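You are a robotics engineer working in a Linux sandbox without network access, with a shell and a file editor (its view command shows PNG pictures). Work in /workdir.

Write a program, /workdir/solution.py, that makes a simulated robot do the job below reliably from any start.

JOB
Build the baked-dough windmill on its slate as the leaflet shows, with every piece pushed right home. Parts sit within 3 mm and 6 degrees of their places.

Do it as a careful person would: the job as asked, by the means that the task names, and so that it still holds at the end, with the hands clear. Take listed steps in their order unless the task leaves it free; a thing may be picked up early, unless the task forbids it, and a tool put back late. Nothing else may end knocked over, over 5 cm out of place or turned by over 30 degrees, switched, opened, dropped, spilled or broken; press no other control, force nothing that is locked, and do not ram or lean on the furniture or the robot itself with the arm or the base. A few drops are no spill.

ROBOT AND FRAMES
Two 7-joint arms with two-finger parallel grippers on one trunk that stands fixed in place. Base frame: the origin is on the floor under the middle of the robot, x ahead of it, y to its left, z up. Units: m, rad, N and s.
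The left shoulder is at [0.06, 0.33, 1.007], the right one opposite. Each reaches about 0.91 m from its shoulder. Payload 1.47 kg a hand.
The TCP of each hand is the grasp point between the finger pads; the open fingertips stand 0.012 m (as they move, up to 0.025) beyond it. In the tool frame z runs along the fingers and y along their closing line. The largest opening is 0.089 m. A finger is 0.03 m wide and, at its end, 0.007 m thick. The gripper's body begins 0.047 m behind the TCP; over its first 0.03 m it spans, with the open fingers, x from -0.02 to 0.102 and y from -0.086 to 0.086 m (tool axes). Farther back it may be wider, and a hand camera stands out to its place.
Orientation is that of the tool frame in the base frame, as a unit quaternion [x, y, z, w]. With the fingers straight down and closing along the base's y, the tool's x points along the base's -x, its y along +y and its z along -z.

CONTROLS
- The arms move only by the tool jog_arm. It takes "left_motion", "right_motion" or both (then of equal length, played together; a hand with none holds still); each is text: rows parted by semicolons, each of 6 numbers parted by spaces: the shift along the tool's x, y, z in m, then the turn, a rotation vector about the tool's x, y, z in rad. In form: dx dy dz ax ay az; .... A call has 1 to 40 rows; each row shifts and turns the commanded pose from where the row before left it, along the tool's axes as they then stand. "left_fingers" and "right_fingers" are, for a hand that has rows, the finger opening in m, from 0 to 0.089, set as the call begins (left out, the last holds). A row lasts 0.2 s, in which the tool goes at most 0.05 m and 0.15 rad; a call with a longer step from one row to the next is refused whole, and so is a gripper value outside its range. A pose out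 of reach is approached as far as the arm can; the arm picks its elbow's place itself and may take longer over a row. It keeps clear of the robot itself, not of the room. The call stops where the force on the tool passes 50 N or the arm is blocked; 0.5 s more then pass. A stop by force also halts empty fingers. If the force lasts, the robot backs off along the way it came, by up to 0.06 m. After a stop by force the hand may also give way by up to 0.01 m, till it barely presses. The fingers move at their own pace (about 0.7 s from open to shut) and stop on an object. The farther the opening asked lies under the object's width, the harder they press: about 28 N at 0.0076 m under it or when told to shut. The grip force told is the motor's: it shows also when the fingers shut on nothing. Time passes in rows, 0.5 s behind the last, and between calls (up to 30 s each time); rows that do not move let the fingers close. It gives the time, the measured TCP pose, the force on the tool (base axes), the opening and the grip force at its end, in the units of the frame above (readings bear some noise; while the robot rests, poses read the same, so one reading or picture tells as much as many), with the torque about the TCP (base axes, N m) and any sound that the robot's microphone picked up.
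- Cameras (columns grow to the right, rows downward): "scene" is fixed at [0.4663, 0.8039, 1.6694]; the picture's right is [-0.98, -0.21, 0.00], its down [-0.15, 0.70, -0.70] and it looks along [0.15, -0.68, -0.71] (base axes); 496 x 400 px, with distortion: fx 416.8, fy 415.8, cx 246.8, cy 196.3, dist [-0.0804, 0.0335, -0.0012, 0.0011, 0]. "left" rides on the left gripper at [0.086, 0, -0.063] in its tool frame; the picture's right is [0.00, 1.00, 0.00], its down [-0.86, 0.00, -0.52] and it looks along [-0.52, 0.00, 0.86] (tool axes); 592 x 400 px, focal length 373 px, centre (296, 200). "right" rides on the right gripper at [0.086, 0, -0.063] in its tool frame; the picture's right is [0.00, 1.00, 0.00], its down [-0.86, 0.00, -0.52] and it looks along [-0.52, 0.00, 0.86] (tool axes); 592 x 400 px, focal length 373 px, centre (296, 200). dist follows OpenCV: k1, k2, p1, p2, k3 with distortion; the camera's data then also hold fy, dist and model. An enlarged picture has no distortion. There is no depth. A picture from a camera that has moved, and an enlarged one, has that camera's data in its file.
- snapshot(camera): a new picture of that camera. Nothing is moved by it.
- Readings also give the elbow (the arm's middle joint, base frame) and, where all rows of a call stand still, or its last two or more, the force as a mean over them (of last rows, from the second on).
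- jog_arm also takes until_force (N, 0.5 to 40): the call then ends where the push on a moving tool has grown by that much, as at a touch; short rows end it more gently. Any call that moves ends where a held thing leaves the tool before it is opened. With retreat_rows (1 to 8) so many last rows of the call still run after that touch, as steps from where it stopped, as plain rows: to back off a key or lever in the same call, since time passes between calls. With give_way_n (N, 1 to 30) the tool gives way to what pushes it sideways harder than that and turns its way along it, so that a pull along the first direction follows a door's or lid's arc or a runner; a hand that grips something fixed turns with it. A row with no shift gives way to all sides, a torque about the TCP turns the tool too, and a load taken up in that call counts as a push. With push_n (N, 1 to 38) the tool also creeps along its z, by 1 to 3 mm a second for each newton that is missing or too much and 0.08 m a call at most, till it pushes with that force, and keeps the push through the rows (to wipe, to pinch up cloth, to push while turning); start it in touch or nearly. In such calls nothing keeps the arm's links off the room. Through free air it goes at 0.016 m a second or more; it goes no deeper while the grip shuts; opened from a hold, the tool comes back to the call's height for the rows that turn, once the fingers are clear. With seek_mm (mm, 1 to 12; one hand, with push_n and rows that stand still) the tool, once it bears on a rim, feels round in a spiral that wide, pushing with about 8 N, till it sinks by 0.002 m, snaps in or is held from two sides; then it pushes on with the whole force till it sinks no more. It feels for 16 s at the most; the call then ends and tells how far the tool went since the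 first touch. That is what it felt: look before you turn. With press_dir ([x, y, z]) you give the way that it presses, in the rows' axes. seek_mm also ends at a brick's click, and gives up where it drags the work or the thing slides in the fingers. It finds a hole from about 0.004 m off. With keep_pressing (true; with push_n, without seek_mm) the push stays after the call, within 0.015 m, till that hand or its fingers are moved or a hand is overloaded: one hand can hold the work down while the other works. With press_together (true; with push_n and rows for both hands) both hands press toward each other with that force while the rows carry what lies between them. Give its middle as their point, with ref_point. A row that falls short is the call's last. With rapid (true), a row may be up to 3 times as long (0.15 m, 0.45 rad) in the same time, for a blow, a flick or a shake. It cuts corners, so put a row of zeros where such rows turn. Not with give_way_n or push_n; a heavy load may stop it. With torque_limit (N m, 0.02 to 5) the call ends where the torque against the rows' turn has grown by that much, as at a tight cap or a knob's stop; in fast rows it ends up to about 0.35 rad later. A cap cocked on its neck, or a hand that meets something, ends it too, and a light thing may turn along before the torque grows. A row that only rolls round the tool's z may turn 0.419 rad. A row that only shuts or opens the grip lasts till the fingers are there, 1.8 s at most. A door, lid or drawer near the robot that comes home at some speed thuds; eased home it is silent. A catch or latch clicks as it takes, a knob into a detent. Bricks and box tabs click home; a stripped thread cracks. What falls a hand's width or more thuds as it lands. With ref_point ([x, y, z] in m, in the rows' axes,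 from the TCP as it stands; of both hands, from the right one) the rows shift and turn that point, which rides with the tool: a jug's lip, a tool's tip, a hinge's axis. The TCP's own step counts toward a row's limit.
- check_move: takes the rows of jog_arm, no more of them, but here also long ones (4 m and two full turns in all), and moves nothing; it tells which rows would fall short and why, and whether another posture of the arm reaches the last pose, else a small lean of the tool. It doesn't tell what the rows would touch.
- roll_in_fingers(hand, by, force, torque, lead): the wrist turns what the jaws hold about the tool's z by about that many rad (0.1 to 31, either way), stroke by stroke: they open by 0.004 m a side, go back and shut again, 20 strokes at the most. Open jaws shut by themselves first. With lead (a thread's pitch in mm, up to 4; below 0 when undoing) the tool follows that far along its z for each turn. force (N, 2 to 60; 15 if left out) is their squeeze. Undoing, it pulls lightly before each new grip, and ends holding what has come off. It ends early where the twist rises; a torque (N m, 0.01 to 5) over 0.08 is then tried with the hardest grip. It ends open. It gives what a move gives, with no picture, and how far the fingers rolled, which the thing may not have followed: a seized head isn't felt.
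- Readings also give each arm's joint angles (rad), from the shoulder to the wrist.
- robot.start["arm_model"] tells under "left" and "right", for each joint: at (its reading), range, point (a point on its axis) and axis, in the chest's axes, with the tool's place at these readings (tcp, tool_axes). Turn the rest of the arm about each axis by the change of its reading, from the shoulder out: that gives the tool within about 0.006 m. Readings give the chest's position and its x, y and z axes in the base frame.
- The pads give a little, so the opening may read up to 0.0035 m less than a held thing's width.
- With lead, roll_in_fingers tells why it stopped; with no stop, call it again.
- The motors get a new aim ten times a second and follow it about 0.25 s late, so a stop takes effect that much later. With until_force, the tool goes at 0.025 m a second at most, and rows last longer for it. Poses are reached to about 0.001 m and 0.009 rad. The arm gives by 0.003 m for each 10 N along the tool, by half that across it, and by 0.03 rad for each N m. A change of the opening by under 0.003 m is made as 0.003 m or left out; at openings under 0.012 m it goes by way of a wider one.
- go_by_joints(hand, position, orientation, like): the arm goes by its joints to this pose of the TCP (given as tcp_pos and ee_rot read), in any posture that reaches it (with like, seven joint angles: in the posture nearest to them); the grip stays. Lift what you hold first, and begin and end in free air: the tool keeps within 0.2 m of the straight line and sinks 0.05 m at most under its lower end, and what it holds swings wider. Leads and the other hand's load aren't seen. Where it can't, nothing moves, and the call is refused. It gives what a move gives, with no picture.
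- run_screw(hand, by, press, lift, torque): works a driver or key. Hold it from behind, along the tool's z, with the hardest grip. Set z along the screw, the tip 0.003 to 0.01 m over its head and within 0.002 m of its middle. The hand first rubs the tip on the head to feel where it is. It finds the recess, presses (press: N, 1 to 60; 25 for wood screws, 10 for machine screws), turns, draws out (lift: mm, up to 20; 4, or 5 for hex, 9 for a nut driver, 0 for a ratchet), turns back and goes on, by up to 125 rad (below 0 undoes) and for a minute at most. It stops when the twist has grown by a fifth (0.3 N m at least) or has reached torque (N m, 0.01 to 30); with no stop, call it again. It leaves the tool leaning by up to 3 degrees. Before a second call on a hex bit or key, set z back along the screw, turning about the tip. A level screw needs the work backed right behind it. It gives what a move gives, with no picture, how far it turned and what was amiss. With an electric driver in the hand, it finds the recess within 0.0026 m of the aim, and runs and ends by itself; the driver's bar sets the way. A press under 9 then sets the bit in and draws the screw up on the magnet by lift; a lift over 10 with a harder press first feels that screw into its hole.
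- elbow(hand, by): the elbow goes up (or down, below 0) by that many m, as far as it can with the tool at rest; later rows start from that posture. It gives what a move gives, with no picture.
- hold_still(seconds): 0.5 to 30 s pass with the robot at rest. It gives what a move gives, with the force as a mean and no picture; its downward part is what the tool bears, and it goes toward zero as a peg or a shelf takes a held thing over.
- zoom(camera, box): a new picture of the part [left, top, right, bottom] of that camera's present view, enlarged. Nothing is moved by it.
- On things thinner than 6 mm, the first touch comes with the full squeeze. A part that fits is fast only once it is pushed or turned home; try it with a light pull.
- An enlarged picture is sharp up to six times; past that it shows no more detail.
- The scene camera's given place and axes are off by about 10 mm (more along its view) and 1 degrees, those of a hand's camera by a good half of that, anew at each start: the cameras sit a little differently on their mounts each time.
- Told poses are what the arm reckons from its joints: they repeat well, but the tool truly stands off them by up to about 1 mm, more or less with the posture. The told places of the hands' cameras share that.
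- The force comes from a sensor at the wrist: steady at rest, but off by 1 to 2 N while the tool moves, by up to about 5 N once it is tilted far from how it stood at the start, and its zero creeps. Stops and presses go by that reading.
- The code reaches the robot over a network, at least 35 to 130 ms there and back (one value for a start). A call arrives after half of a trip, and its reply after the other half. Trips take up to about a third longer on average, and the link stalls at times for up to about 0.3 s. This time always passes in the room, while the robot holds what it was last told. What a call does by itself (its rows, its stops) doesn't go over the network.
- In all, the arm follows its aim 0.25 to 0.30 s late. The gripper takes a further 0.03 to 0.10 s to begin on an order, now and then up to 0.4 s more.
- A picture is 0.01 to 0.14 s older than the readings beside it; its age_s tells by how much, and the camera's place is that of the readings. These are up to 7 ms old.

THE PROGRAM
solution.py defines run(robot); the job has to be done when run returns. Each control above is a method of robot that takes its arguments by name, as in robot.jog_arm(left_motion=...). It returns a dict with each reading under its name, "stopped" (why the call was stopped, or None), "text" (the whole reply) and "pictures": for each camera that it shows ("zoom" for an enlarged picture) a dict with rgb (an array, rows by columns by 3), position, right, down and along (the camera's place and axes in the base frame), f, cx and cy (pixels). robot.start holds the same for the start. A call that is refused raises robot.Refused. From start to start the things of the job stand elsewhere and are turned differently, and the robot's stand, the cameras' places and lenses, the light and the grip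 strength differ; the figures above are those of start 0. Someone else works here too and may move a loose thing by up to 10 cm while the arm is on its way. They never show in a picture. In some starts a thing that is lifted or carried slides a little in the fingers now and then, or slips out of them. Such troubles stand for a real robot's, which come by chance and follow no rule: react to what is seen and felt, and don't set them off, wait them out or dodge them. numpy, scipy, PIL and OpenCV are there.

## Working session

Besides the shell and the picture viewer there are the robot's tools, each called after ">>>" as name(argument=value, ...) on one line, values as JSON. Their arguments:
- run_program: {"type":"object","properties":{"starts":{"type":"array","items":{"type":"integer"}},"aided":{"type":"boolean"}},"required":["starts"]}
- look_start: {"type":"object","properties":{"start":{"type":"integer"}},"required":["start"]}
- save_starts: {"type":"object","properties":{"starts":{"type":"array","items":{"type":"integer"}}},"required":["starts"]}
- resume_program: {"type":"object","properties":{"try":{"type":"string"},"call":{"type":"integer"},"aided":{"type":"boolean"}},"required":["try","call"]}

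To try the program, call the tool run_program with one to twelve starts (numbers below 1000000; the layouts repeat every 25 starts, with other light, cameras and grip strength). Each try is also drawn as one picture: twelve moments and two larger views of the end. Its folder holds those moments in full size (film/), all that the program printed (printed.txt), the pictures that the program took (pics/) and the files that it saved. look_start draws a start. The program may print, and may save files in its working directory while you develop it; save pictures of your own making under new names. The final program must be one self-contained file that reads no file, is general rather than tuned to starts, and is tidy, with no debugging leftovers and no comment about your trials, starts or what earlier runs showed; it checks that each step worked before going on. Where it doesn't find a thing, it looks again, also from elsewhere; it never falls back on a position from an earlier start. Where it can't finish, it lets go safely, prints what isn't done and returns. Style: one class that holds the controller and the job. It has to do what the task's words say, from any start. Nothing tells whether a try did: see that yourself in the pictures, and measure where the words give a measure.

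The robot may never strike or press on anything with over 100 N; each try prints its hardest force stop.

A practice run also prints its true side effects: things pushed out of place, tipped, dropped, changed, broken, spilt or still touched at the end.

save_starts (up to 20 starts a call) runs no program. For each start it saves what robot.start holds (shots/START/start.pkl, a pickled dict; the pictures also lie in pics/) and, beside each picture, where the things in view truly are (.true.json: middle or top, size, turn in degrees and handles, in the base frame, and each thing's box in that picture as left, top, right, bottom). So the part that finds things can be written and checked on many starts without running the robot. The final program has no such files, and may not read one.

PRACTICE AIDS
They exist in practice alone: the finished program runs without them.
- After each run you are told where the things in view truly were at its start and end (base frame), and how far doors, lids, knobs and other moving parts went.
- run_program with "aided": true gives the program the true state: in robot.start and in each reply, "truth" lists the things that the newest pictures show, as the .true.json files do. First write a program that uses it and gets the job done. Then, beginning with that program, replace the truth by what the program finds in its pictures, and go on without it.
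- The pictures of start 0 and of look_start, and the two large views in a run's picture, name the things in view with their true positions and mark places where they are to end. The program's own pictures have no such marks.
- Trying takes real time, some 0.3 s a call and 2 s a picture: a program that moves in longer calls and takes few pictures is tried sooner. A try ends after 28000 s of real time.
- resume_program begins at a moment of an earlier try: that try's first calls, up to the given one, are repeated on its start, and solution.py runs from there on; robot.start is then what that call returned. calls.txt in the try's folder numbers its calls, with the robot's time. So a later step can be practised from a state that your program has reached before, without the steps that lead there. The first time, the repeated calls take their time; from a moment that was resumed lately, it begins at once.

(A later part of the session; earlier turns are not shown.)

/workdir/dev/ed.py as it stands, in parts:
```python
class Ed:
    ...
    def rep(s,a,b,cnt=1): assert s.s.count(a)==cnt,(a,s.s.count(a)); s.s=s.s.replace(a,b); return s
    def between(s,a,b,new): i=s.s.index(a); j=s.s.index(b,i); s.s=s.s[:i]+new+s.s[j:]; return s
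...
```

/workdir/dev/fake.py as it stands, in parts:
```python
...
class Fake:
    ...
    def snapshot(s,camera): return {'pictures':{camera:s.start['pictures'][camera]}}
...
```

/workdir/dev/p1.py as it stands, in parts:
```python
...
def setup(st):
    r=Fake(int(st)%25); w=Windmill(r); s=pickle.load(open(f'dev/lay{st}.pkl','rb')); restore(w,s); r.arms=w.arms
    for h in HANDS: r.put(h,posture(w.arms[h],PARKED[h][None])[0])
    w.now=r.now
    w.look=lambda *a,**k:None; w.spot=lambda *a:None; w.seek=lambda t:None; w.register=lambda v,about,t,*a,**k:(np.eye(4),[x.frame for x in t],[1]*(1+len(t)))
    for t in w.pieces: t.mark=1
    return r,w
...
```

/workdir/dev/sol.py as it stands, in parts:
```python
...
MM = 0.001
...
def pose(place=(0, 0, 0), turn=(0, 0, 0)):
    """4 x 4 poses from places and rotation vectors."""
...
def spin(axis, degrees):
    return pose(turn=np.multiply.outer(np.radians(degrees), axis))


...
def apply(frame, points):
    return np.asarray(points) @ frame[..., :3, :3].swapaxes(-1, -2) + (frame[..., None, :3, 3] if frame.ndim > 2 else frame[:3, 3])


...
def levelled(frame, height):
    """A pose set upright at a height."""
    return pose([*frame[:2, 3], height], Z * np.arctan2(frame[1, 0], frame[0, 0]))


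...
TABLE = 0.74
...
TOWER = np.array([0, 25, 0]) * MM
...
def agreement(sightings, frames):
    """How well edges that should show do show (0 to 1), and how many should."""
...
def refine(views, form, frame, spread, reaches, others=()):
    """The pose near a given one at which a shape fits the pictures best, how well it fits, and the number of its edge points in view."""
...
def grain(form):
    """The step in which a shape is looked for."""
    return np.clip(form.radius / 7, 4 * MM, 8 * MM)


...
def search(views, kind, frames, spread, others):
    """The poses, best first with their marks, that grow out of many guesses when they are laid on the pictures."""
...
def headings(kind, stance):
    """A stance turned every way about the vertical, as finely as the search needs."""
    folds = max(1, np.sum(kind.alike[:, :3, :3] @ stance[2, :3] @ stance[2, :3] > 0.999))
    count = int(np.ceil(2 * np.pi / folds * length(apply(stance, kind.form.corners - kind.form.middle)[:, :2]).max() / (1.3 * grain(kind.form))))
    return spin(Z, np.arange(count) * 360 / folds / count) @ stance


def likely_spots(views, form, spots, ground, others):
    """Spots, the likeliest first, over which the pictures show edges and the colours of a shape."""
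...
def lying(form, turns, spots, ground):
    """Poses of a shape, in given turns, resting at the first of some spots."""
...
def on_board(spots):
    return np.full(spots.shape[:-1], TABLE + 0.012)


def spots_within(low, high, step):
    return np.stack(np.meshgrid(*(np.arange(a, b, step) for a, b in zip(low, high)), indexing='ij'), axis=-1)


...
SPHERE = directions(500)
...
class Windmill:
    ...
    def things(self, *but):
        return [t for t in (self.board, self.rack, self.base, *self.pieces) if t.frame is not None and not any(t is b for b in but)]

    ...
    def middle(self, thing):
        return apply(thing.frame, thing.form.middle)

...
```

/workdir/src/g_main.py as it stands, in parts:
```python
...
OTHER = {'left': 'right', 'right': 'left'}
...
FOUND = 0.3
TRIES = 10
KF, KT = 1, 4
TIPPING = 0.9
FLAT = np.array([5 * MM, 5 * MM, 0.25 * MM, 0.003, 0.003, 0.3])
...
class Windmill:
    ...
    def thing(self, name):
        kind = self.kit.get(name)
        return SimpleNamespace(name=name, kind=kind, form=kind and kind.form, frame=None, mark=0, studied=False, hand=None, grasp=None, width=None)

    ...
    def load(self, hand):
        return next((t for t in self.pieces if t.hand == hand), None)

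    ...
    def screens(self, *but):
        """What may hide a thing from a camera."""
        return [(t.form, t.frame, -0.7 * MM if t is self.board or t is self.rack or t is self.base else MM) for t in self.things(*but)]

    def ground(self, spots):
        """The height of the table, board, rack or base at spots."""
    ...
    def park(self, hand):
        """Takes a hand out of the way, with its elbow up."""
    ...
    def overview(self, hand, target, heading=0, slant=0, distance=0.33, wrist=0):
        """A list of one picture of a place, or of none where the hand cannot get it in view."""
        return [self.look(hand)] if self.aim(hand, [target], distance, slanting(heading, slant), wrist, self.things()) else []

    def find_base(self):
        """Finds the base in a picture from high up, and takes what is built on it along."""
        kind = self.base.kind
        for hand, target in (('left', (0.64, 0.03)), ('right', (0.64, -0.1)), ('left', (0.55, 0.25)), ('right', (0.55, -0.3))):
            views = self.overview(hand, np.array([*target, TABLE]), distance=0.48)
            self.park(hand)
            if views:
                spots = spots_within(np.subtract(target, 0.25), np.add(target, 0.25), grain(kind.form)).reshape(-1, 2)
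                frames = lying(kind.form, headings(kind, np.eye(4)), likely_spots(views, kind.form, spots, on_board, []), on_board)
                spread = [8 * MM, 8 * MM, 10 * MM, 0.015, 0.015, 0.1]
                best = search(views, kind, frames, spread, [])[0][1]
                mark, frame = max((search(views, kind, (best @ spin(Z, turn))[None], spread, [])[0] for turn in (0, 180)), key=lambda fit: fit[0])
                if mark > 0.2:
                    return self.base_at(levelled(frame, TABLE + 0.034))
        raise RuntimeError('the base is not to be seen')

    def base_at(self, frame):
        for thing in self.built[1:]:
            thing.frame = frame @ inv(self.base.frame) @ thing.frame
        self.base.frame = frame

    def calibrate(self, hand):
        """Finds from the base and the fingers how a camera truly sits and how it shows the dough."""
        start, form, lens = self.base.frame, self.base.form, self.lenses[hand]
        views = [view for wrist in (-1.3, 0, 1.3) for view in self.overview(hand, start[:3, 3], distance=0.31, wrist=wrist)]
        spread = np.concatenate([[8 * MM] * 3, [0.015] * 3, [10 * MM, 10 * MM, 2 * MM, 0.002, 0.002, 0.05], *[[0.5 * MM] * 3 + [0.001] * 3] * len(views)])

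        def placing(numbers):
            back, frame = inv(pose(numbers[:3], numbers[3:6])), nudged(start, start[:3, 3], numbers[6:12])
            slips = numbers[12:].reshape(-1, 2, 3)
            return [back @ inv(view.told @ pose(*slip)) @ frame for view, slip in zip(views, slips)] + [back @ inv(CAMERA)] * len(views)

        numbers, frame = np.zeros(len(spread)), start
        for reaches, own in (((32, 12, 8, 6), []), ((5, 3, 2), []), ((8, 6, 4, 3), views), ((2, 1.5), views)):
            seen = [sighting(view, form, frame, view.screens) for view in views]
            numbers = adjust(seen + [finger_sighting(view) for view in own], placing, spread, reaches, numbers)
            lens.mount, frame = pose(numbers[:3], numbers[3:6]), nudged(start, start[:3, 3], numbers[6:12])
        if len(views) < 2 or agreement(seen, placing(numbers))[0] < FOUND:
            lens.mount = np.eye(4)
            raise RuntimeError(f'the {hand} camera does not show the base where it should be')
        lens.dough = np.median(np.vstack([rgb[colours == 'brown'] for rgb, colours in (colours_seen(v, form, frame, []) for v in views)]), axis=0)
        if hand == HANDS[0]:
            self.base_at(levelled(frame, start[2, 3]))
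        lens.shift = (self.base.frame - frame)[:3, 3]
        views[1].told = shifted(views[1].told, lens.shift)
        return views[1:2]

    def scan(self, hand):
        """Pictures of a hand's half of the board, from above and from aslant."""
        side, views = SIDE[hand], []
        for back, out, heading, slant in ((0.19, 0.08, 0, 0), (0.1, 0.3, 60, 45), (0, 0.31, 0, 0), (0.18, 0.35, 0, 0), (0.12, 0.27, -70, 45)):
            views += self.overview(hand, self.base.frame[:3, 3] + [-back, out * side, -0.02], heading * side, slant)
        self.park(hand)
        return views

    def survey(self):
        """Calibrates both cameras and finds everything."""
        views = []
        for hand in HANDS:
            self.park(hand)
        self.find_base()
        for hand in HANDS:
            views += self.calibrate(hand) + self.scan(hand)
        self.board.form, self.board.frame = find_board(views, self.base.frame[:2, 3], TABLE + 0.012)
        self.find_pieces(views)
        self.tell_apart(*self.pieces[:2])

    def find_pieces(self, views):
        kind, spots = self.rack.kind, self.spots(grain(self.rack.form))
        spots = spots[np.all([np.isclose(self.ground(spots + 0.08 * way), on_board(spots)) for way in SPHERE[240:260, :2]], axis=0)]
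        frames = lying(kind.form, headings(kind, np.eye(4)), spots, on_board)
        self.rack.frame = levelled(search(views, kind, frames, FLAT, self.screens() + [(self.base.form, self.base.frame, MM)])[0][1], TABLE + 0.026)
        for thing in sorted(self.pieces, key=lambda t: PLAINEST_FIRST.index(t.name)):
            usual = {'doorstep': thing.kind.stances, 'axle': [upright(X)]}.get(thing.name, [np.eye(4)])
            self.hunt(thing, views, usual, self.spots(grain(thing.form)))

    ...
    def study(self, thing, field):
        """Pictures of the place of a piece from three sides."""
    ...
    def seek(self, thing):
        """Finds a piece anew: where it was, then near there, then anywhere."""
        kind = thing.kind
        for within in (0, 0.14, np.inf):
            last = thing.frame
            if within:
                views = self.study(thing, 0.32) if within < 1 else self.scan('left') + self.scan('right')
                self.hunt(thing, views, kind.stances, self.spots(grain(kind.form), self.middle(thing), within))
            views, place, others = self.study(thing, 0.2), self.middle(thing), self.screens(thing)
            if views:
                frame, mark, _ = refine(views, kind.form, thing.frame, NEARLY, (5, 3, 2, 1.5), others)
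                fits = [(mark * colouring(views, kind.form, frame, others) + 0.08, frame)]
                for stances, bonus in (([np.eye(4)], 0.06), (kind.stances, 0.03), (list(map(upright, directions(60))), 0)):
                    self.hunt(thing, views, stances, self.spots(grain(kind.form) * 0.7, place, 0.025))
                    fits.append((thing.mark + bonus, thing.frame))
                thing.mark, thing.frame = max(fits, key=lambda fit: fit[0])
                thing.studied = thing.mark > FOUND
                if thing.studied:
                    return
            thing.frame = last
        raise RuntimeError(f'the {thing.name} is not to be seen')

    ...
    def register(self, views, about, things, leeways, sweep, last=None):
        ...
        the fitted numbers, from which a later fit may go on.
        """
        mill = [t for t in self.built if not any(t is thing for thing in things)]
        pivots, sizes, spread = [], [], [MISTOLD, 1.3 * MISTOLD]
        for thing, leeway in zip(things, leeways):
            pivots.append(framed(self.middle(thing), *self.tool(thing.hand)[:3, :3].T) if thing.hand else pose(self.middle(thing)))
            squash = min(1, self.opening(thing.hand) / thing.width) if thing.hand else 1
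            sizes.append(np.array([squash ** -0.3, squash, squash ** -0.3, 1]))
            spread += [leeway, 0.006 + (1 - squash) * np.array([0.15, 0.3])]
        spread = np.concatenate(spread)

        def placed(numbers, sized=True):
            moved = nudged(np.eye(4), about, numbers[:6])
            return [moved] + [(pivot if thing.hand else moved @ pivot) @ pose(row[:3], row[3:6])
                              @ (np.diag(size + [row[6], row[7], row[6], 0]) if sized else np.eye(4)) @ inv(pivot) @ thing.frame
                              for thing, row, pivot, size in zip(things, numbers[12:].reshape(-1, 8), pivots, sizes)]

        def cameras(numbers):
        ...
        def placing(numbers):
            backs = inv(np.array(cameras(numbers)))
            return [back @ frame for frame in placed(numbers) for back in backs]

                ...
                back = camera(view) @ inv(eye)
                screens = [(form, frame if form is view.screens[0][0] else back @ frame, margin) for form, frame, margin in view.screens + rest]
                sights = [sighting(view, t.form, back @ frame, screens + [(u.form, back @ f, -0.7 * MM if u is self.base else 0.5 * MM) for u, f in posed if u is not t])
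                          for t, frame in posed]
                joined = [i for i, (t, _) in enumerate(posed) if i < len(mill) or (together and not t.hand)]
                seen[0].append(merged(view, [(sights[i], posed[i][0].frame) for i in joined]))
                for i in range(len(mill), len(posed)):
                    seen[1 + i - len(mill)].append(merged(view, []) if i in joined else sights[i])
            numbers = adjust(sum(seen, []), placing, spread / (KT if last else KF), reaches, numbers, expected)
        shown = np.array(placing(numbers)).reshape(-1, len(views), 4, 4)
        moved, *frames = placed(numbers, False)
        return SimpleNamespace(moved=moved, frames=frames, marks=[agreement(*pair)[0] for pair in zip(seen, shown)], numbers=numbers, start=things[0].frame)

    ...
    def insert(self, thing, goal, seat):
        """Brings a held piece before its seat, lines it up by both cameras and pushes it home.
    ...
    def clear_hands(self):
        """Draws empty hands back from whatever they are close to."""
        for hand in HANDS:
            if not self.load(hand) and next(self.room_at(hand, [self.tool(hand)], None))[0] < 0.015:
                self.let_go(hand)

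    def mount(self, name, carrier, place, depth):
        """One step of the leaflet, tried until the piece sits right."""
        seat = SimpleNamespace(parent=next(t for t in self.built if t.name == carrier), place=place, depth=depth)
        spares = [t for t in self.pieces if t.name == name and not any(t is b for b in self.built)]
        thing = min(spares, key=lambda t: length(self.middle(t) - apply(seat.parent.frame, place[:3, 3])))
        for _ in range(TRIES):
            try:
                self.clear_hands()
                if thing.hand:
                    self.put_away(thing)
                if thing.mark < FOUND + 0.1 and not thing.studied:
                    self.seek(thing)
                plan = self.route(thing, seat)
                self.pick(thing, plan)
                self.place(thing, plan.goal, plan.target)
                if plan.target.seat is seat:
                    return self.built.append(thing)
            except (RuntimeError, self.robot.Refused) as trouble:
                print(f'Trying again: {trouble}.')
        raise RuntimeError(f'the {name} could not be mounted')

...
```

```bash
cd /workdir && cat dev/hooks.py build.sh; cat dev/p1.py dev/fake.py dev/ed.py dev/r.py
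```

```text
# ======== DEV HOOKS
import pickle, time, traceback, base64, zlib
np.set_printoptions(precision=1, suppress=True, linewidth=200)
TN={'little flour sack':'flour sack','large tower storey':'large storey','medium tower storey':'medium storey','small tower storey':'small storey','dark windmill roof':'roof','windmill base':'base','square axle':'axle','hub ring':'hub cap','dark sail cross-arm':'dark sail','light sail cross-arm':'light sail','slotted drying block':'rack'}
CFG=globals().get('CFG',{}); TRIES=CFG.get('tries',TRIES)
class Spy:
    def __init__(s,robot,n=0):
        s.r=robot; s.n=n; s.start=robot.start; s.Refused=robot.Refused; s.truth=robot.start.get('truth',[]); s.t=robot.start['time_s']
    def __getattr__(s,name):
        f=getattr(s.r,name)
        def call(**kw):
            s.n+=1
            try: out=f(**kw)
            except s.Refused as e: LOG('REFUSED',name,e); raise
            s.t=out.get('time_s',s.t)
            if out.get('pictures') and 'truth' in out: s.truth=out['truth']
            h='left' if 'left_motion' in kw else 'right'
            if out.get('stopped') or 'until_force' in kw: LOG('STOP' if out.get('stopped') else 'free',(out['stopped'] or '')[:CFG.get('cut',0)] if 'as much as was asked' in (out['stopped'] or '') else out['stopped'] or '',np.array(out[h+'_tcp_pos'])*1000,'F',out[h+'_force'],'M',out[h+'_moment'])
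            extra=[l for l in out.get('text','').split('\n') if l and not l.startswith(('left_','right_','chest','time_s','left joints','right joints','stopped'))] if name in('jog_arm','go_by_joints') else []
            if extra: LOG('TEXT',extra)
            return out
        return call
SPY=None; T0=time.time(); DEPTH=[0]
def LOG(*a):
    with open('log.txt','a') as f: print(f'{SPY.n:4d} {SPY.t:5.0f}s '+' '*DEPTH[0],*a,file=f)
def state_of(w):
    al=[w.base,w.rack,w.board]+w.pieces
    return dict(things=[{k:v for k,v in vars(t).items() if k not in('kind','form')} for t in al],board=None if w.board.form is None else w.board.form.corners,lenses={h:dict(vars(l)) for h,l in w.lenses.items()},
                now={k:v for k,v in w.now.items() if k not in('pictures','truth','arm_model')},built=[next(i for i,t in enumerate(al) if t is b) for b in w.built],n=SPY.n if SPY else 0,arms=w.arms,truth=SPY.truth if SPY else [])
def restore(w,s):
    al=[w.base,w.rack,w.board]+w.pieces
    for t,d in zip(al,s['things']): vars(t).update(d)
    if s['board'] is not None: w.board.form=shape([solid(s['board']/MM,'board')],spacing=6)
    for h,l in s['lenses'].items(): vars(w.lenses[h]).update(l)
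    w.built=[al[i] for i in s['built']]; w.arms=s['arms']
def dump(w,tag,**kw):
    pickle.dump(dict(state_of(w),**kw),open(f's{SPY.n:04d}_{tag}.pkl','wb'))
def vinfo(views): return [v.info for v in views]
def idx(w,t): return next(i for i,x in enumerate([w.base,w.rack,w.board]+w.pieces) if x is t)
def vs_truth(w,t):
    if t.frame is None: return ''
    c=[(length(w.middle(t)-x['centre']),x) for x in SPY.truth if TN.get(x['name'],x['name'])==t.name]
    if not c: return ''
    x=min(c,key=lambda a:a[0])[1]
    bt=[y for y in SPY.truth if y['name']=='windmill base']; d=w.middle(w.base)-bt[0]['centre'] if bt and t is not w.base else 0
    return f"err {(w.middle(t)-x['centre']-d)*1000} y{np.degrees(np.arctan2(t.frame[1,0],t.frame[0,0])):.1f}/{x['yaw']:.0f} t{np.degrees(np.arccos(np.clip(t.frame[2,2],-1,1))):.1f}/{x['tilt']}"
def wrap(name,before=None,after=None):
    f=getattr(Windmill,name)
    def g(w,*a,**k):
        t=time.process_time(); b=before(w,*a,**k) if before else None; DEPTH[0]+=1
        try: r=f(w,*a,**k)
        except RuntimeError as e: DEPTH[0]-=1; LOG('!!',name,e); raise
        DEPTH[0]-=1
        if after: after(w,r,b,f'[{time.process_time()-t:.1f}s]',*a,**k)
        return r
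    setattr(Windmill,name,g)
def a_look(w,v,b,t,hand,*a,**k): v.info=dict(n=SPY.n,hand=hand,place=w.tool(hand)[:3,3]-w.lenses[hand].shift,opening=v.opening,other=w.tool(OTHER[hand]),oo=w.opening(OTHER[hand]))
wrap('look',None,a_look)
wrap('find_base',None,lambda w,r,b,t:LOG('base',w.base.frame[:3,3],vs_truth(w,w.base),t))
wrap('calibrate',lambda w,h:dump(w,'cal'),lambda w,r,b,t,h:LOG('calibrated',h,w.lenses[h].mount[:3,3]*1000,turn_of(w.lenses[h].mount)*1000,w.lenses[h].shift*1000,vs_truth(w,w.base),t))
def b_hunt(w,th,views,st,sp):
    if th.name=='gallery deck' and th.frame is None: dump(w,'survey',views=vinfo(views),truth0=SPY.start.get('truth'))
    elif th.frame is not None: dump(w,'hunt',views=vinfo(views),i=idx(w,th),stances=st,spots=sp)
wrap('hunt',b_hunt,lambda w,r,b,t,th,*a:LOG('hunt',th.name,round(th.mark,2),w.middle(th)*1000,vs_truth(w,th),t))
wrap('tell_apart',lambda w,a,b:a.frame,lambda w,r,b,t,a,o:LOG('tell_apart swapped',a.frame is not b,vs_truth(w,a)))
wrap('seek',lambda w,th:LOG('seek',th.name))
def b_spot(w,th,views): dump(w,'spot',views=vinfo(views),i=idx(w,th)); return th.frame
wrap('spot',b_spot,lambda w,r,b,t,th,v:LOG('spot',th.name,round(refine(v,th.form,th.frame,NEARLY,(),w.screens(th))[1],2),'moved',np.array(offset(th.kind,th.frame,b))*[1000,57.3],vs_truth(w,th),t))
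LAST=[0]
def b_reg(w,views,about,things,leeways,*a):
    if LAST[0]!=SPY.n: LAST[0]=SPY.n; dump(w,'reg',views=vinfo(views),i=[idx(w,t) for t in things],args=(about,leeways,*a))
def a_reg(w,r,b,t,views,about,things,*a):
    moved,frames,marks=r.moved,r.frames,r.marks; o=f'reg{len(views)}/{a[1] if len(a)==2 else "t"} mill {marks[0]:.2f} {(apply(moved,about)-about)*1000}{np.degrees(turn_of(moved))}'
    for th,f,m in zip(things,frames,marks[1:]):
        g=f if th.hand else inv(moved)@f; R=w.tool(th.hand)[:3,:3] if th.hand else np.eye(3)
        o+=f' | {th.name} {m:.2f} {(apply(g,th.form.middle)-w.middle(th))@R*1000}{np.degrees(turn_of(g@inv(th.frame)))@R} '+vs_truth(w,SimpleNamespace(**dict(vars(th),frame=inv(moved)@f)))
    LOG(o)
wrap('register',b_reg,a_reg)
def b_route(w,th,seat,*a,**k): dump(w,'route',i=idx(w,th))
wrap('route',b_route,lambda w,p,b,t,th,*a,**k:LOG('route',th.name,p.hand,'final' if p.target.seat is a[0] else 'SLOT' if p.target.seat else 'REST',round(p.cost,2),'w',round(p.width*1000),'z src',(p.start@p.tool)[:3,2].round(2).tolist(),'dst',(p.goal@p.tool)[:3,2].round(2).tolist(),t))
wrap('pick',None,lambda w,r,b,t,th,p:LOG('picked',r,'o',w.opening(p.hand),'F',w.now[p.hand+'_finger_force'],t))
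def b_let(w,h):
    th=w.load(h); LOG('let go',th and th.name,w.now[h+'_force'],w.now['stopped'] and 'by force',th and w.middle(th)*1000)
wrap('let_go',b_let)
wrap('watch',None,lambda w,r,b,t,h,*a:LOG('watch',r,(w.tool(OTHER[h])@CAMERA)[:3,2],t))
wrap('verify',None,lambda w,r,b,t,th,*a:LOG('VERIFIED',th.name,vs_truth(w,th),'local',apply(inv(w.base.frame),w.middle(th))*1000))
def b_mount(w,name,*a):
    dump(w,'mount'); LOG('==== MOUNT',name,f'real {time.time()-T0:.0f}')
    if len(w.built)-1>=CFG.get('stop',99): raise SystemExit
wrap('mount',b_mount)
for nm in ('travel','insert','set_down'): wrap(nm)
for nm in ('put_away','abandon'): wrap(nm,lambda w,t,nm=nm:LOG(nm,t.name))
def a_sight(w,r,b,t,eyes,th,*a,**k):
    if not r: return LOG('short NONE')
    e=w.short_of(th,r); LOG('short',e[:3]*1000,np.degrees(e[3:]),np.array(r.marks)*10,'home',(r.home@th.grasp)[:3,3]*1000,t)
wrap('felt',None,lambda w,r,b,t,h:LOG('felt',r.tolist(),w.tool(h)[:3,3]*1000))
wrap('slide_in',None,lambda w,r,b,t,*a:LOG('slide_in',r))
wrap('sight',None,a_sight)
_mount=Windmill.mount
def soft_mount(w,name,*a):
    try: _mount(w,name,*a)
    except RuntimeError as e:
        if name not in CFG.get('optional',()): raise
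        print('SKIPPED',name); w.finish()
Windmill.mount=soft_mount
def run(robot):
    global SPY
    sts=[pickle.loads(zlib.decompress(base64.b64decode(x))) for x in CFG.get('states',[])]
    st=min(sts,key=lambda x:abs(x['now']['time_s']-robot.start['time_s'])) if sts and robot.start['time_s']>1 else None
    SPY=Spy(robot,st['n'] if st else 0)
    if st: SPY.start=dict(robot.start,**st['now'],arm_model=None,pictures={h:dict(f=l['focal']) for h,l in st['lenses'].items()}); globals()['arm_model']=lambda s,h: st['arms'][h]
    w=Windmill(SPY)
    if st:
        restore(w,st); w.survey=lambda:None; full=leaflet(); mount=w.mount; skip=[1+max([i for i,l in enumerate(full) if any(b.name==l[0] for b in w.built) and (i==0 or full[i-1][0]!=l[0] or sum(b.name==l[0] for b in w.built)>1)],default=-1)]
        def m(*a):
            if skip[0]: skip[0]-=1
            else: mount(*a)
        w.mount=m
    try: w.build()
    except SystemExit: pass
    except Exception: LOG(traceback.format_exc()); print(traceback.format_exc()[-600:])
    LOG('END',len(w.built)-1,f'real {time.time()-T0:.0f}'); dump(w,'end')
#!/bin/sh
# build.sh: dev/sol.py only; build.sh go: plain solution.py; build.sh dev "{cfg}" [state.pkl ...]: solution.py with hooks
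cd /workdir && cat src/[a-h]_*.py > dev/sol.py
[ "$1" = go ] && cp dev/sol.py solution.py
if [ "$1" = dev ]; then
  cp dev/sol.py solution.py; echo "CFG=${2:-dict()}" >> solution.py
  shift; shift
  python -c "import base64,zlib,sys; print('CFG[\"states\"]=%r'%[base64.b64encode(zlib.compress(open(f,'rb').read())).decode() for f in sys.argv[1:]])" "$@" >> solution.py
  cat dev/hooks.py >> solution.py
fi
python -m py_compile solution.py dev/sol.py
# offline planner test on saved layouts
import sys,traceback,resource
from fake import *
import sol
_K=kit(); sol.kit=lambda:_K
exec(open('dev/hooks.py').read().split("def dump(")[0])
V='-v' in sys.argv
class Once(Exception): pass
def pr(x): raise Once(x)
sol.print=pr
def setup(st):
    r=Fake(int(st)%25); w=Windmill(r); s=pickle.load(open(f'dev/lay{st}.pkl','rb')); restore(w,s); r.arms=w.arms
    for h in HANDS: r.put(h,posture(w.arms[h],PARKED[h][None])[0])
    w.now=r.now
    w.look=lambda *a,**k:None; w.spot=lambda *a:None; w.seek=lambda t:None; w.register=lambda v,about,t,*a,**k:(np.eye(4),[x.frame for x in t],[1]*(1+len(t)))
    for t in w.pieces: t.mark=1
    return r,w
if __name__=='__main__':
  for st in [a for a in sys.argv[1:] if a[0]!='-']:
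    r,w=setup(st); print('=====',st,w.base.frame[:3,3],flush=True); out=[]
    route=w.route; watch=w.watch
    def rt(th,*a,**k):
        t=time.process_time(); p=route(th,*a,**k); out.append(f"{p.hand[0]}{'' if p.target.seat is a[0] else '-SLOT' if p.target.seat else '-REST'} {p.cost:.1f} w{p.width*1000:.0f} "+(f"{(p.start@p.tool)[:3,2]}>{(p.goal@p.tool)[:3,2]}" if V else '')+f"[{time.process_time()-t:.1f}]"); return p
    def wt(h,*a):
        e=watch(h,*a); out.append('2eyes' if len(e)==2 else 'ONE-EYE'); return e
    w.route=rt; w.watch=wt
    for name,carrier,seat,depth in leaflet():
        t=time.process_time(); r0=r.rows; out.clear()
        try: w.mount(name,carrier,seat,depth*MM)
        except Exception as e:
            out.append(f'FAILED {e}')
            if not isinstance(e,Once): traceback.print_exc()
            parent=next(t for t in w.built if t.name==carrier); th=min([t for t in w.pieces if t.name==name and not any(t is b for b in w.built)],key=lambda t:t.hand is None)
            th.frame=parent.frame@seat; th.hand=None; w.built.append(th)
            for h in HANDS: r.put(h,posture(w.arms[h],PARKED[h][None])[0])
            w.now=r.now
        out[:]=[o for o in out if o!='2eyes']; print(f'{name[:9]}:',' | '.join(out),f'cpu {time.process_time()-t:.0f}'*(time.process_time()-t>5),end='\n' if V else '; ',flush=True)
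    print('rss',resource.getrusage(0).ru_maxrss//1000)
# kinematic fake robot + perception stubs for planner tests
import sys,pickle,time,json; sys.path.insert(0,'dev')
from sol import *
np.set_printoptions(precision=2,suppress=True,linewidth=200)
class Fake:
    class Refused(Exception): pass
    def __init__(s,st):
        s.start=pickle.load(open(f'shots/{st}/start.pkl','rb')); s.now=dict(s.start); s.arms={h:arm_model(s.start,h) for h in HANDS}; s.rows=0
    def put(s,h,q):
        T=forward(s.arms[h],q)[0][0]; s.now=dict(s.now); s.now.update({h+'_tcp_pos':T[:3,3].tolist(),h+'_ee_rot':Rotation.from_matrix(T[:3,:3]).as_quat().tolist(),h+'_joint angles':q[0].tolist(),'stopped':None}); return s.now
    def go_by_joints(s,hand,position,orientation,like): s.rows+=15; return s.put(hand,np.array([like]))
    def jog_arm(s,**k):
        h='left' if 'left_motion' in k else 'right'; q=np.array([s.now[h+'_joint angles']]); T=forward(s.arms[h],q)[0][0]
        for r in k[h+'_motion'].split(';'):
            r=np.array(r.split(),float); assert length(r[:3])<=.05 and length(r[3:])<=.15,r; T=T@pose(r[:3],r[3:]); s.rows+=1
            for _ in range(2): q=follow(s.arms[h],q,T[None])
        s.rows+=2.5; s.put(h,q)
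        if h+'_fingers' in k:
            o=k[h+'_fingers']; d=s.now[h+'_opening']-o; s.now[h+'_finger_force']=7 if 0.0035<d<0.0055 else 0; s.now[h+'_opening']=o+(.0026 if s.now[h+'_finger_force'] else 0)
        return s.now
    def snapshot(s,camera): return {'pictures':{camera:s.start['pictures'][camera]}}
    def zoom(s,camera,box): return {'pictures':{'zoom':s.start['pictures'][camera]}}
class Ed:
    def __init__(s,p): s.p=p; s.s=open(p).read()
    def rep(s,a,b,cnt=1): assert s.s.count(a)==cnt,(a,s.s.count(a)); s.s=s.s.replace(a,b); return s
    def between(s,a,b,new): i=s.s.index(a); j=s.s.index(b,i); s.s=s.s[:i]+new+s.s[j:]; return s
    def __enter__(s): return s
    def __exit__(s,t,*a):
        if t is None: open(s.p,'w').write(s.s)
# replay helpers
import sys,pickle,time,json,glob; sys.path.insert(0,'dev')
from sol import *
from PIL import Image
exec(open('dev/hooks.py').read().split("def dump(")[0])
class Dummy:
    class Refused(Exception): pass
    start=pickle.load(open('shots/1/start.pkl','rb'))
_K=kit()
import sol; sol.kit=lambda:_K
def world(path):
    s=pickle.load(open(path,'rb')); w=Windmill(Dummy); restore(w,s); w.now=s['now']; d=path.rsplit('/',1)[0]
    V=[]; calls=[int(l.split()[0]) for l in open(d+'/calls.txt') if l.split()[-1] in('snapshot','zoom')] if glob.glob(d+'/calls.txt') else [4,7,9,11,13,15,17,19,21,25,27,29,31,33,35,37,39]
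    files=sorted((f for f in glob.glob(d+'/pics/*.png') if '/000_' not in f),key=lambda f:int(f.rsplit('/',1)[1].split('_')[0])); files=dict(zip(calls[::-1],files[::-1]))
    for i in s.get('views',[]):
        f=files[i['n']]; p=json.load(open(f[:-3]+'json')); p['rgb']=np.array(Image.open(f).convert('RGB'))
        pl=i['place'] if 'place' in i else np.array(w.now[i['hand']+'_tcp_pos']) if path.endswith(('reg.pkl','spot.pkl')) and 0 else (framed(p['position'],p['right'],p['down'],p['along'])@inv(CAMERA))[:3,3]
        v=view_of(p,i['hand'],pl+w.lenses[i['hand']].shift,i['opening'],w.lenses); v.screens.append((gripper(*[round(i['oo']/MM)]*2),i['other'],2*MM)); v.rgb=p['rgb']; V.append(v)
    w.all=[w.base,w.rack,w.board]+w.pieces
    return w,V,s
def draw(v,items,scale=1.5,crop=None,gamma=0.75,colour=(0,255,255)):
    im=cv2.resize((255*(v.rgb/255.)**gamma).astype(np.uint8),None,fx=scale,fy=scale,interpolation=cv2.INTER_CUBIC); allp=[]
    for form,frame,others in items:
        s=sighting(v,form,frame,others)
        if not len(s.points): continue
        uv=pixels(v,apply(inv(camera(v))@frame,s.points)); allp.append(uv)
        for u in uv: cv2.circle(im,tuple(np.round(((u+.5)*scale-.5)*16).astype(int)),11,colour,-1,cv2.LINE_AA,4)
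    if crop and allp:
        c=(np.vstack(allp).min(0)+np.vstack(allp).max(0))/2*scale; im=cv2.getRectSubPix(im,crop,tuple(map(float,c)))
    elif crop: im=np.zeros((crop[1],crop[0],3),np.uint8)
    return im
def sheet(ims,cols,name='dev/v.png'):
    ims=[cv2.resize(i,ims[0].shape[1::-1]) for i in ims]; ims=list(ims)+[np.zeros_like(ims[0])]*(-len(ims)%cols)
    cv2.imwrite(name,np.vstack([np.hstack(ims[i:i+cols]) for i in range(0,len(ims),cols)])[...,::-1])
def terr(w,t,T):
    c=[(length(w.middle(t)-x['centre']),x) for x in T or [] if TN.get(x['name'],x['name'])==t.name]
    return min(c,key=lambda a:a[0]) if c else (None,None)
```

```bash
cd /workdir && cat > /tmp/e.py <<'EOF'
import sys; sys.path.insert(0,'dev')
from ed import Ed
with Ed('src/g_main.py') as e:
    e.rep("KF, KT = 1, 4\n","")
    e.rep("spread / (KT if last else KF)","spread / (4 if last else 1)")
    e.rep("""            spread += [leeway, 0.006 + (1 - squash) * np.array([0.15, 0.3])]
""","""            lever = min(1, thing.form.radius / 0.045) ** 1.5 if thing.hand else 1
            spread += [leeway[:3], leeway[3:] * lever, 0.006 + (1 - squash) * np.array([0.15, 0.3])]
""")
    e.between("    def find_base(self):","    def base_at(",'''    def find_base(self):
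        """Finds the base in a picture from high up. Its slots look much the same turned about, so it is tried that way too."""
        kind, spread = self.base.kind, [8 * MM, 8 * MM, 10 * MM, 0.015, 0.015, 0.1]
        twins = [np.eye(4), spin(Z, 180), pose(2 * TOWER) @ spin(Z, 180), pose(2 * TOWER)]
        for hand, target in (('left', (0.64, 0.03)), ('right', (0.64, -0.1)), ('left', (0.55, 0.25)), ('right', (0.55, -0.3))):
            self.park(OTHER[hand])
            views = [] if self.load(hand) else self.overview(hand, np.array([*target, TABLE]), distance=0.48)
            if views:
                spots = spots_within(np.subtract(target, 0.25), np.add(target, 0.25), grain(kind.form)).reshape(-1, 2)
                frames = lying(kind.form, headings(kind, np.eye(4)), likely_spots(views, kind.form, spots, on_board, []), on_board)
                best = search(views, kind, frames, spread, [])[0][1]
                mark, frame = max((search(views, kind, (best @ twin)[None], spread, [])[0] for twin in twins), key=lambda fit: fit[0])
                if mark > 0.2:
                    return self.base_at(levelled(frame, TABLE + 0.034))
        raise RuntimeError('the base is not to be seen')

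    def check_base(self):
        """Takes the place of the base anew, looking far and wide if it is not about where it was."""
        hand = 'right' if self.load('left') else 'left'
        for lost in (False, True):
            if lost:
                self.find_base()
            self.park(OTHER[hand])
            views = [view for heading in (-70, 70) for view in self.overview(hand, self.base.frame[:3, 3], heading, 20)]
            frame, self.base.mark, _ = refine(views, self.base.form, self.base.frame, FLAT, (24, 8, 5, 3, 2), self.screens(self.base))
            if self.base.mark > FOUND:
                return self.base_at(levelled(frame, self.base.frame[2, 3]))
        raise RuntimeError('the base does not look as it should')

''')
    e.rep('''    def base_at(self, frame):
''','''    def base_at(self, frame):
        """Notes a new pose of the base, and takes what is built on it along."""
''')
    e.rep('''        if len(views) < 2 or agreement(seen, placing(numbers))[0] < FOUND:
''','''        self.base.mark = agreement(seen, placing(numbers))[0]
        if len(views) < 2 or self.base.mark < FOUND:
''')
    e.between("    def find_pieces(self, views):","        for thing in sorted(self.pieces",'''    def find_rack(self, views):
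        kind, spots = self.rack.kind, self.spots(grain(self.rack.form))
        self.rack.frame = None
        spots = spots[np.all([np.isclose(self.ground(spots + 0.08 * way), on_board(spots)) for way in SPHERE[240:260, :2]], axis=0)]
        frames = lying(kind.form, headings(kind, np.eye(4)), spots, on_board)
        self.rack.frame = levelled(search(views, kind, frames, FLAT, self.screens() + [(self.base.form, self.base.frame, MM)])[0][1], TABLE + 0.026)

    def find_pieces(self, views):
''')
    e.rep('''        self.find_pieces(views)
''','''        self.find_rack(views)
        self.find_pieces(views)
''')
    e.rep('''                views = self.study(thing, 0.32) if within < 1 else self.scan('left') + self.scan('right')
''','''                views = self.study(thing, 0.32) if within < 1 else self.scan('left') + self.scan('right')
                if within > 1:
                    self.find_rack(views)
''')
    e.rep('''                self.clear_hands()
                if thing.hand:
''','''                self.clear_hands()
                if self.base.mark < FOUND:
                    self.check_base()
                if thing.hand:
''')
with Ed('dev/p1.py') as e:
    e.rep("w.register=lambda v,about,t,*a,**k:(np.eye(4),[x.frame for x in t],[1]*(1+len(t)))","w.register=lambda v,about,t,*a,**k:SimpleNamespace(moved=np.eye(4),frames=[x.frame for x in t],marks=[1]*(1+len(t)),start=t[0].frame); w.slides=lambda *a:[]; w.verify=lambda *a:None; w.base.mark=1")
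with Ed('dev/fake.py') as e:
    e.rep("    def snapshot(s,camera)","    def hold_still(s,seconds): s.rows+=5; return s.now\n    def snapshot(s,camera)")
EOF
python /tmp/e.py && ./build.sh && (timeout 550 python dev/p1.py 107 -v > /tmp/p107.txt 2>&1 & timeout 550 python dev/p1.py 117 -v > /tmp/p117.txt 2>&1; wait; cut -c1-220 /tmp/p107.txt /tmp/p117.txt)
```

```text
===== 107 [0.7 0.1 0.8]
two-windo: l 0.3 w8 [ 0. -0. -1.]>[ 0. -0. -1.][0.2] 
door wall: l 0.6 w8 [ 0.  -0.3 -1. ]>[ 0.  -0.3 -1. ][0.2] 
one-windo: l 0.3 w8 [-0.  0. -1.]>[ 0. -0. -1.][0.1] 
one-windo: l 0.3 w8 [-0.  0. -1.]>[ 0. -0. -1.][0.0] 
flour sac: l 1.2 w30 [ 0.  0. -1.]>[ 0. -0. -1.][1.3] 
flour sac: l 1.3 w30 [ 0.  0. -1.]>[ 0. -0. -1.][1.3] 
doorstep: FAILED Trying again: the doorstep offers no hold that takes it to its seat. 
wheat she: r 0.8 w40 [ 0.2  0.2 -1. ]>[ 0.2  0.1 -1. ][0.1] 
picket fe: l 2.3 w8 [ 0.  -0.7 -0.7]>[ 0.  -0.7 -0.7][0.4] 
picket fe: l 0.9 w8 [ 0.   0.5 -0.9]>[ 0.  -0.5 -0.9][0.0] 
gallery d: r 0.9 w36 [-0.3  0.  -1. ]>[-0.   0.3 -1. ][0.1] 
large sto: r 1.1 w30 [ 0.1  0.2 -1. ]>[ 0.3  0.  -1. ][0.1] 
medium st: r 1.5 w25 [-0.2  0.2 -1. ]>[ 0.3  0.  -1. ][0.1] 
small sto: r 1.2 w22 [-0.  -0.3 -1. ]>[ 0.3  0.  -1. ][0.1] 
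roof: l 0.6 w56 [-0.2 -0.2 -1. ]>[ 0.3  0.  -1. ][0.1] 
finial: l 1.9 w17 [-0.1  0.2 -1. ]>[ 0.2 -0.1 -1. ][0.9] 
axle: FAILED Trying again: the axle offers no hold that takes it to its seat. 
dark sail: FAILED Trying again: the dark sail offers no hold that takes it to its seat. 
light sai: FAILED Trying again: the light sail offers no hold that takes it to its seat. 
hub cap: FAILED Trying again: the hub cap offers no hold that takes it to its seat. 
rss 232
===== 117 [ 0.7 -0.1  0.8]
two-windo: l 0.6 w8 [ 0.  -0.3 -1. ]>[-0.  -0.3 -1. ][0.2] 
door wall: l 1.8 w8 [-0.   0.7 -0.7]>[-0.  -0.7 -0.7][0.2] 
one-windo: l 1.0 w8 [-0.   0.5 -0.9]>[ 0.5 -0.  -0.9][0.2] 
one-windo: l 0.6 w8 [ 0.  -0.3 -1. ]>[ 0.3 -0.  -1. ][0.1] 
flour sac: l 1.2 w30 [ 0.  0. -1.]>[-0. -0. -1.][1.2] 
flour sac: l 1.9 w30 [ 0.2  0.1 -1. ]>[ 0.2 -0.1 -1. ][0.5] 
doorstep: FAILED Trying again: the doorstep offers no hold that takes it to its seat. 
wheat she: r 1.3 w40 [ 0.2  0.2 -1. ]>[ 0.3  0.1 -1. ][0.1] 
picket fe: r 2.5 w62 [ 0.5  0.  -0.9]>[ 0.5 -0.  -0.9][0.2] 
picket fe: r 2.3 w62 [ 0.5  0.  -0.8]>[ 0.5 -0.  -0.9][0.1] 
gallery d: r 0.9 w36 [-0.3 -0.  -1. ]>[ 0.   0.3 -1. ][0.1] 
large sto: r 1.1 w30 [ 0.2  0.  -1. ]>[ 0.3 -0.  -1. ][0.1] 
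medium st: r 1.1 w25 [-0.1  0.2 -1. ]>[ 0.   0.3 -1. ][0.1] 
small sto: r 1.1 w22 [ 0.  -0.3 -1. ]>[ 0.3 -0.  -1. ][0.1] 
roof: r 0.6 w56 [ 0.  -0.3 -1. ]>[ 0.3 -0.  -1. ][0.1] 
finial: l 2.0 w17 [ 0.1  0.5 -0.9]>[ 0.4 -0.3 -0.9][0.6] 
axle: FAILED Trying again: the axle offers no hold that takes it to its seat. 
dark sail: FAILED Trying again: the dark sail offers no hold that takes it to its seat. 
light sai: FAILED Trying again: the light sail offers no hold that takes it to its seat. 
hub cap: FAILED Trying again: the hub cap offers no hold that takes it to its seat. 
rss 231
```

```bash
cd /workdir && cat > dev/t1.py <<'EOF'
import sys; sys.argv=sys.argv[:1]+sys.argv[1:]
from p1 import *
ims=[]
for st in sys.argv[1:]:
    r,w=setup(st)
    c=apply(w.board.frame,w.board.form.corners)
    print(st,'base',w.base.frame[:2,3].round(3).tolist(),round(np.degrees(np.arctan2(w.base.frame[1,0],w.base.frame[0,0])),1),'board',c.min(0)[:2].round(3).tolist(),c.max(0)[:2].round(3).tolist())
    im=np.full((560,1100,3),255,np.uint8)
    P=lambda p:np.column_stack([550-(p[:,1]-w.base.frame[1,3])*1000,200-(p[:,0]-w.base.frame[0,3])*1000]).round().astype(np.int32)
    for t in w.things():
        for b in t.form.solids: cv2.polylines(im,[cv2.convexHull(P(apply(t.frame,b.corners)))],True,(0,0,0),1)
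        if t in w.pieces: cv2.putText(im,t.name[:9],tuple(P(w.middle(t)[None])[0].tolist()),0,0.4,(200,0,0),1)
    cv2.circle(im,(550,200),157,(0,0,255),1); ims.append(im)
cv2.imwrite('dev/v.png',np.vstack(ims))
EOF
python dev/t1.py 107 117
```

```text
107 base [0.683, 0.056] 90.7 board [0.429, -0.4] [0.772, 0.441]Traceback (most recent call last):
  File "/workdir/dev/t1.py", line 12, in <module>
    if t in w.pieces: cv2.putText(im,t.name[:9],tuple(P(w.middle(t)[None])[0].tolist()),0,0.4,(200,0,0),1)
       ^^^^^^^^^^^^^
ValueError: The truth value of an array with more than one element is ambiguous. Use a.any() or a.all()
```

View /workdir/dev/v.png

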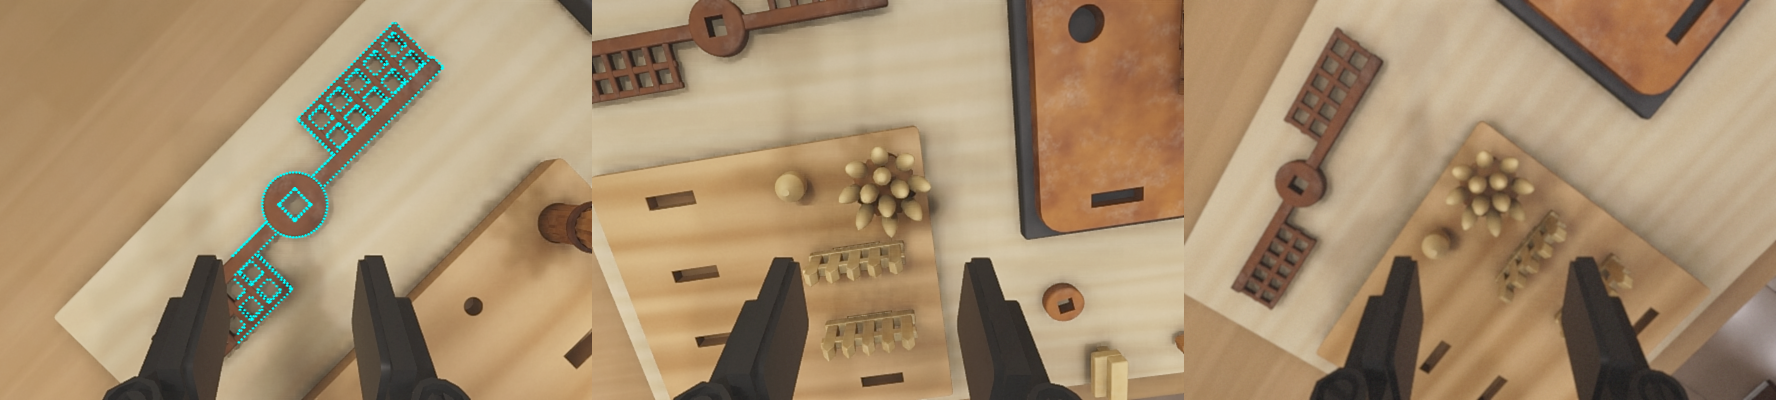

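```bash
cd /workdir && ls dev/e*.py runs/015_start*/ && cat runs/015_start7/printed.txt 2>/dev/null | cut -c1-200 | head -60
```

```text
dev/e1.py
dev/e2.py
dev/e3.py
dev/e4.py
dev/e5.py
dev/e6.py
dev/ed.py
dev/exp.py

runs/015_start17/:
calls.txt
film
film.png
in.pkl
pics
pre.pkl
printed.txt
solution.py

runs/015_start7/:
calls.txt
film
film.png
in.pkl
pics
pre.pkl
printed.txt
solution.py
{'name': 'windmill base', 'centre': [0.683, 0.057, 0.763], 'size': [0.25, 0.19, 0.022], 'yaw': 91.0, 'tilt': 0, 'foot_top_z': [0.752, 0.774]}
True
down 0 0 0.7873 t 18.3 [0.6649, 0.0568, 0.7851] err [ 0.1  0.2  0.2  2.8  1.9 -0.3] F [0.1, 0.2, 0.3] o 0.0788 0.0 []
grip t 20.9 [0.6643, 0.0567, 0.7884] err [ 0.7  0.3 -0.1  2.5  2.2  1. ] F [0.5, 0.6, 1.5] o 0.0769 25.6 []
lift t 23.1 [0.6651, 0.0567, 0.8075] err [-0.1  0.3 -0.2  1.5  0.5 -0. ] F [-0.2, 0.5, -0.2] o 0.0699 0.4 ['stopped in row 7 (left hand): the held thing left the tool; the commanded pose is now the me
[0.2, 0.1, 0.2] [0.1, 0.2, 0.4] [-0.01, 0.02, 0.0]
   truth windmill base [0.685, 0.056, 0.763] 91.0 0
high t 26.3 [0.6651, 0.0573, 0.8421] err [-0.1 -0.3  0.2  2.5 -1.2 -1.1] F [0.3, 0.2, 0.3] o 0.0699 0.1 []
   truth windmill base [0.685, 0.056, 0.763] 91.0 0
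set t 29.9 [0.6654, 0.0575, 0.7969] err [ -0.4  -0.5 -13.6   2.5  -0.6   1.7] F [-0.2, 0.3, 1.7] o 0.0693 0.3 ["stopped in row 6 (left hand): the force on the tool changed by as much as was asked; the
   truth windmill base [0.685, 0.056, 0.763] 91.0 0
```

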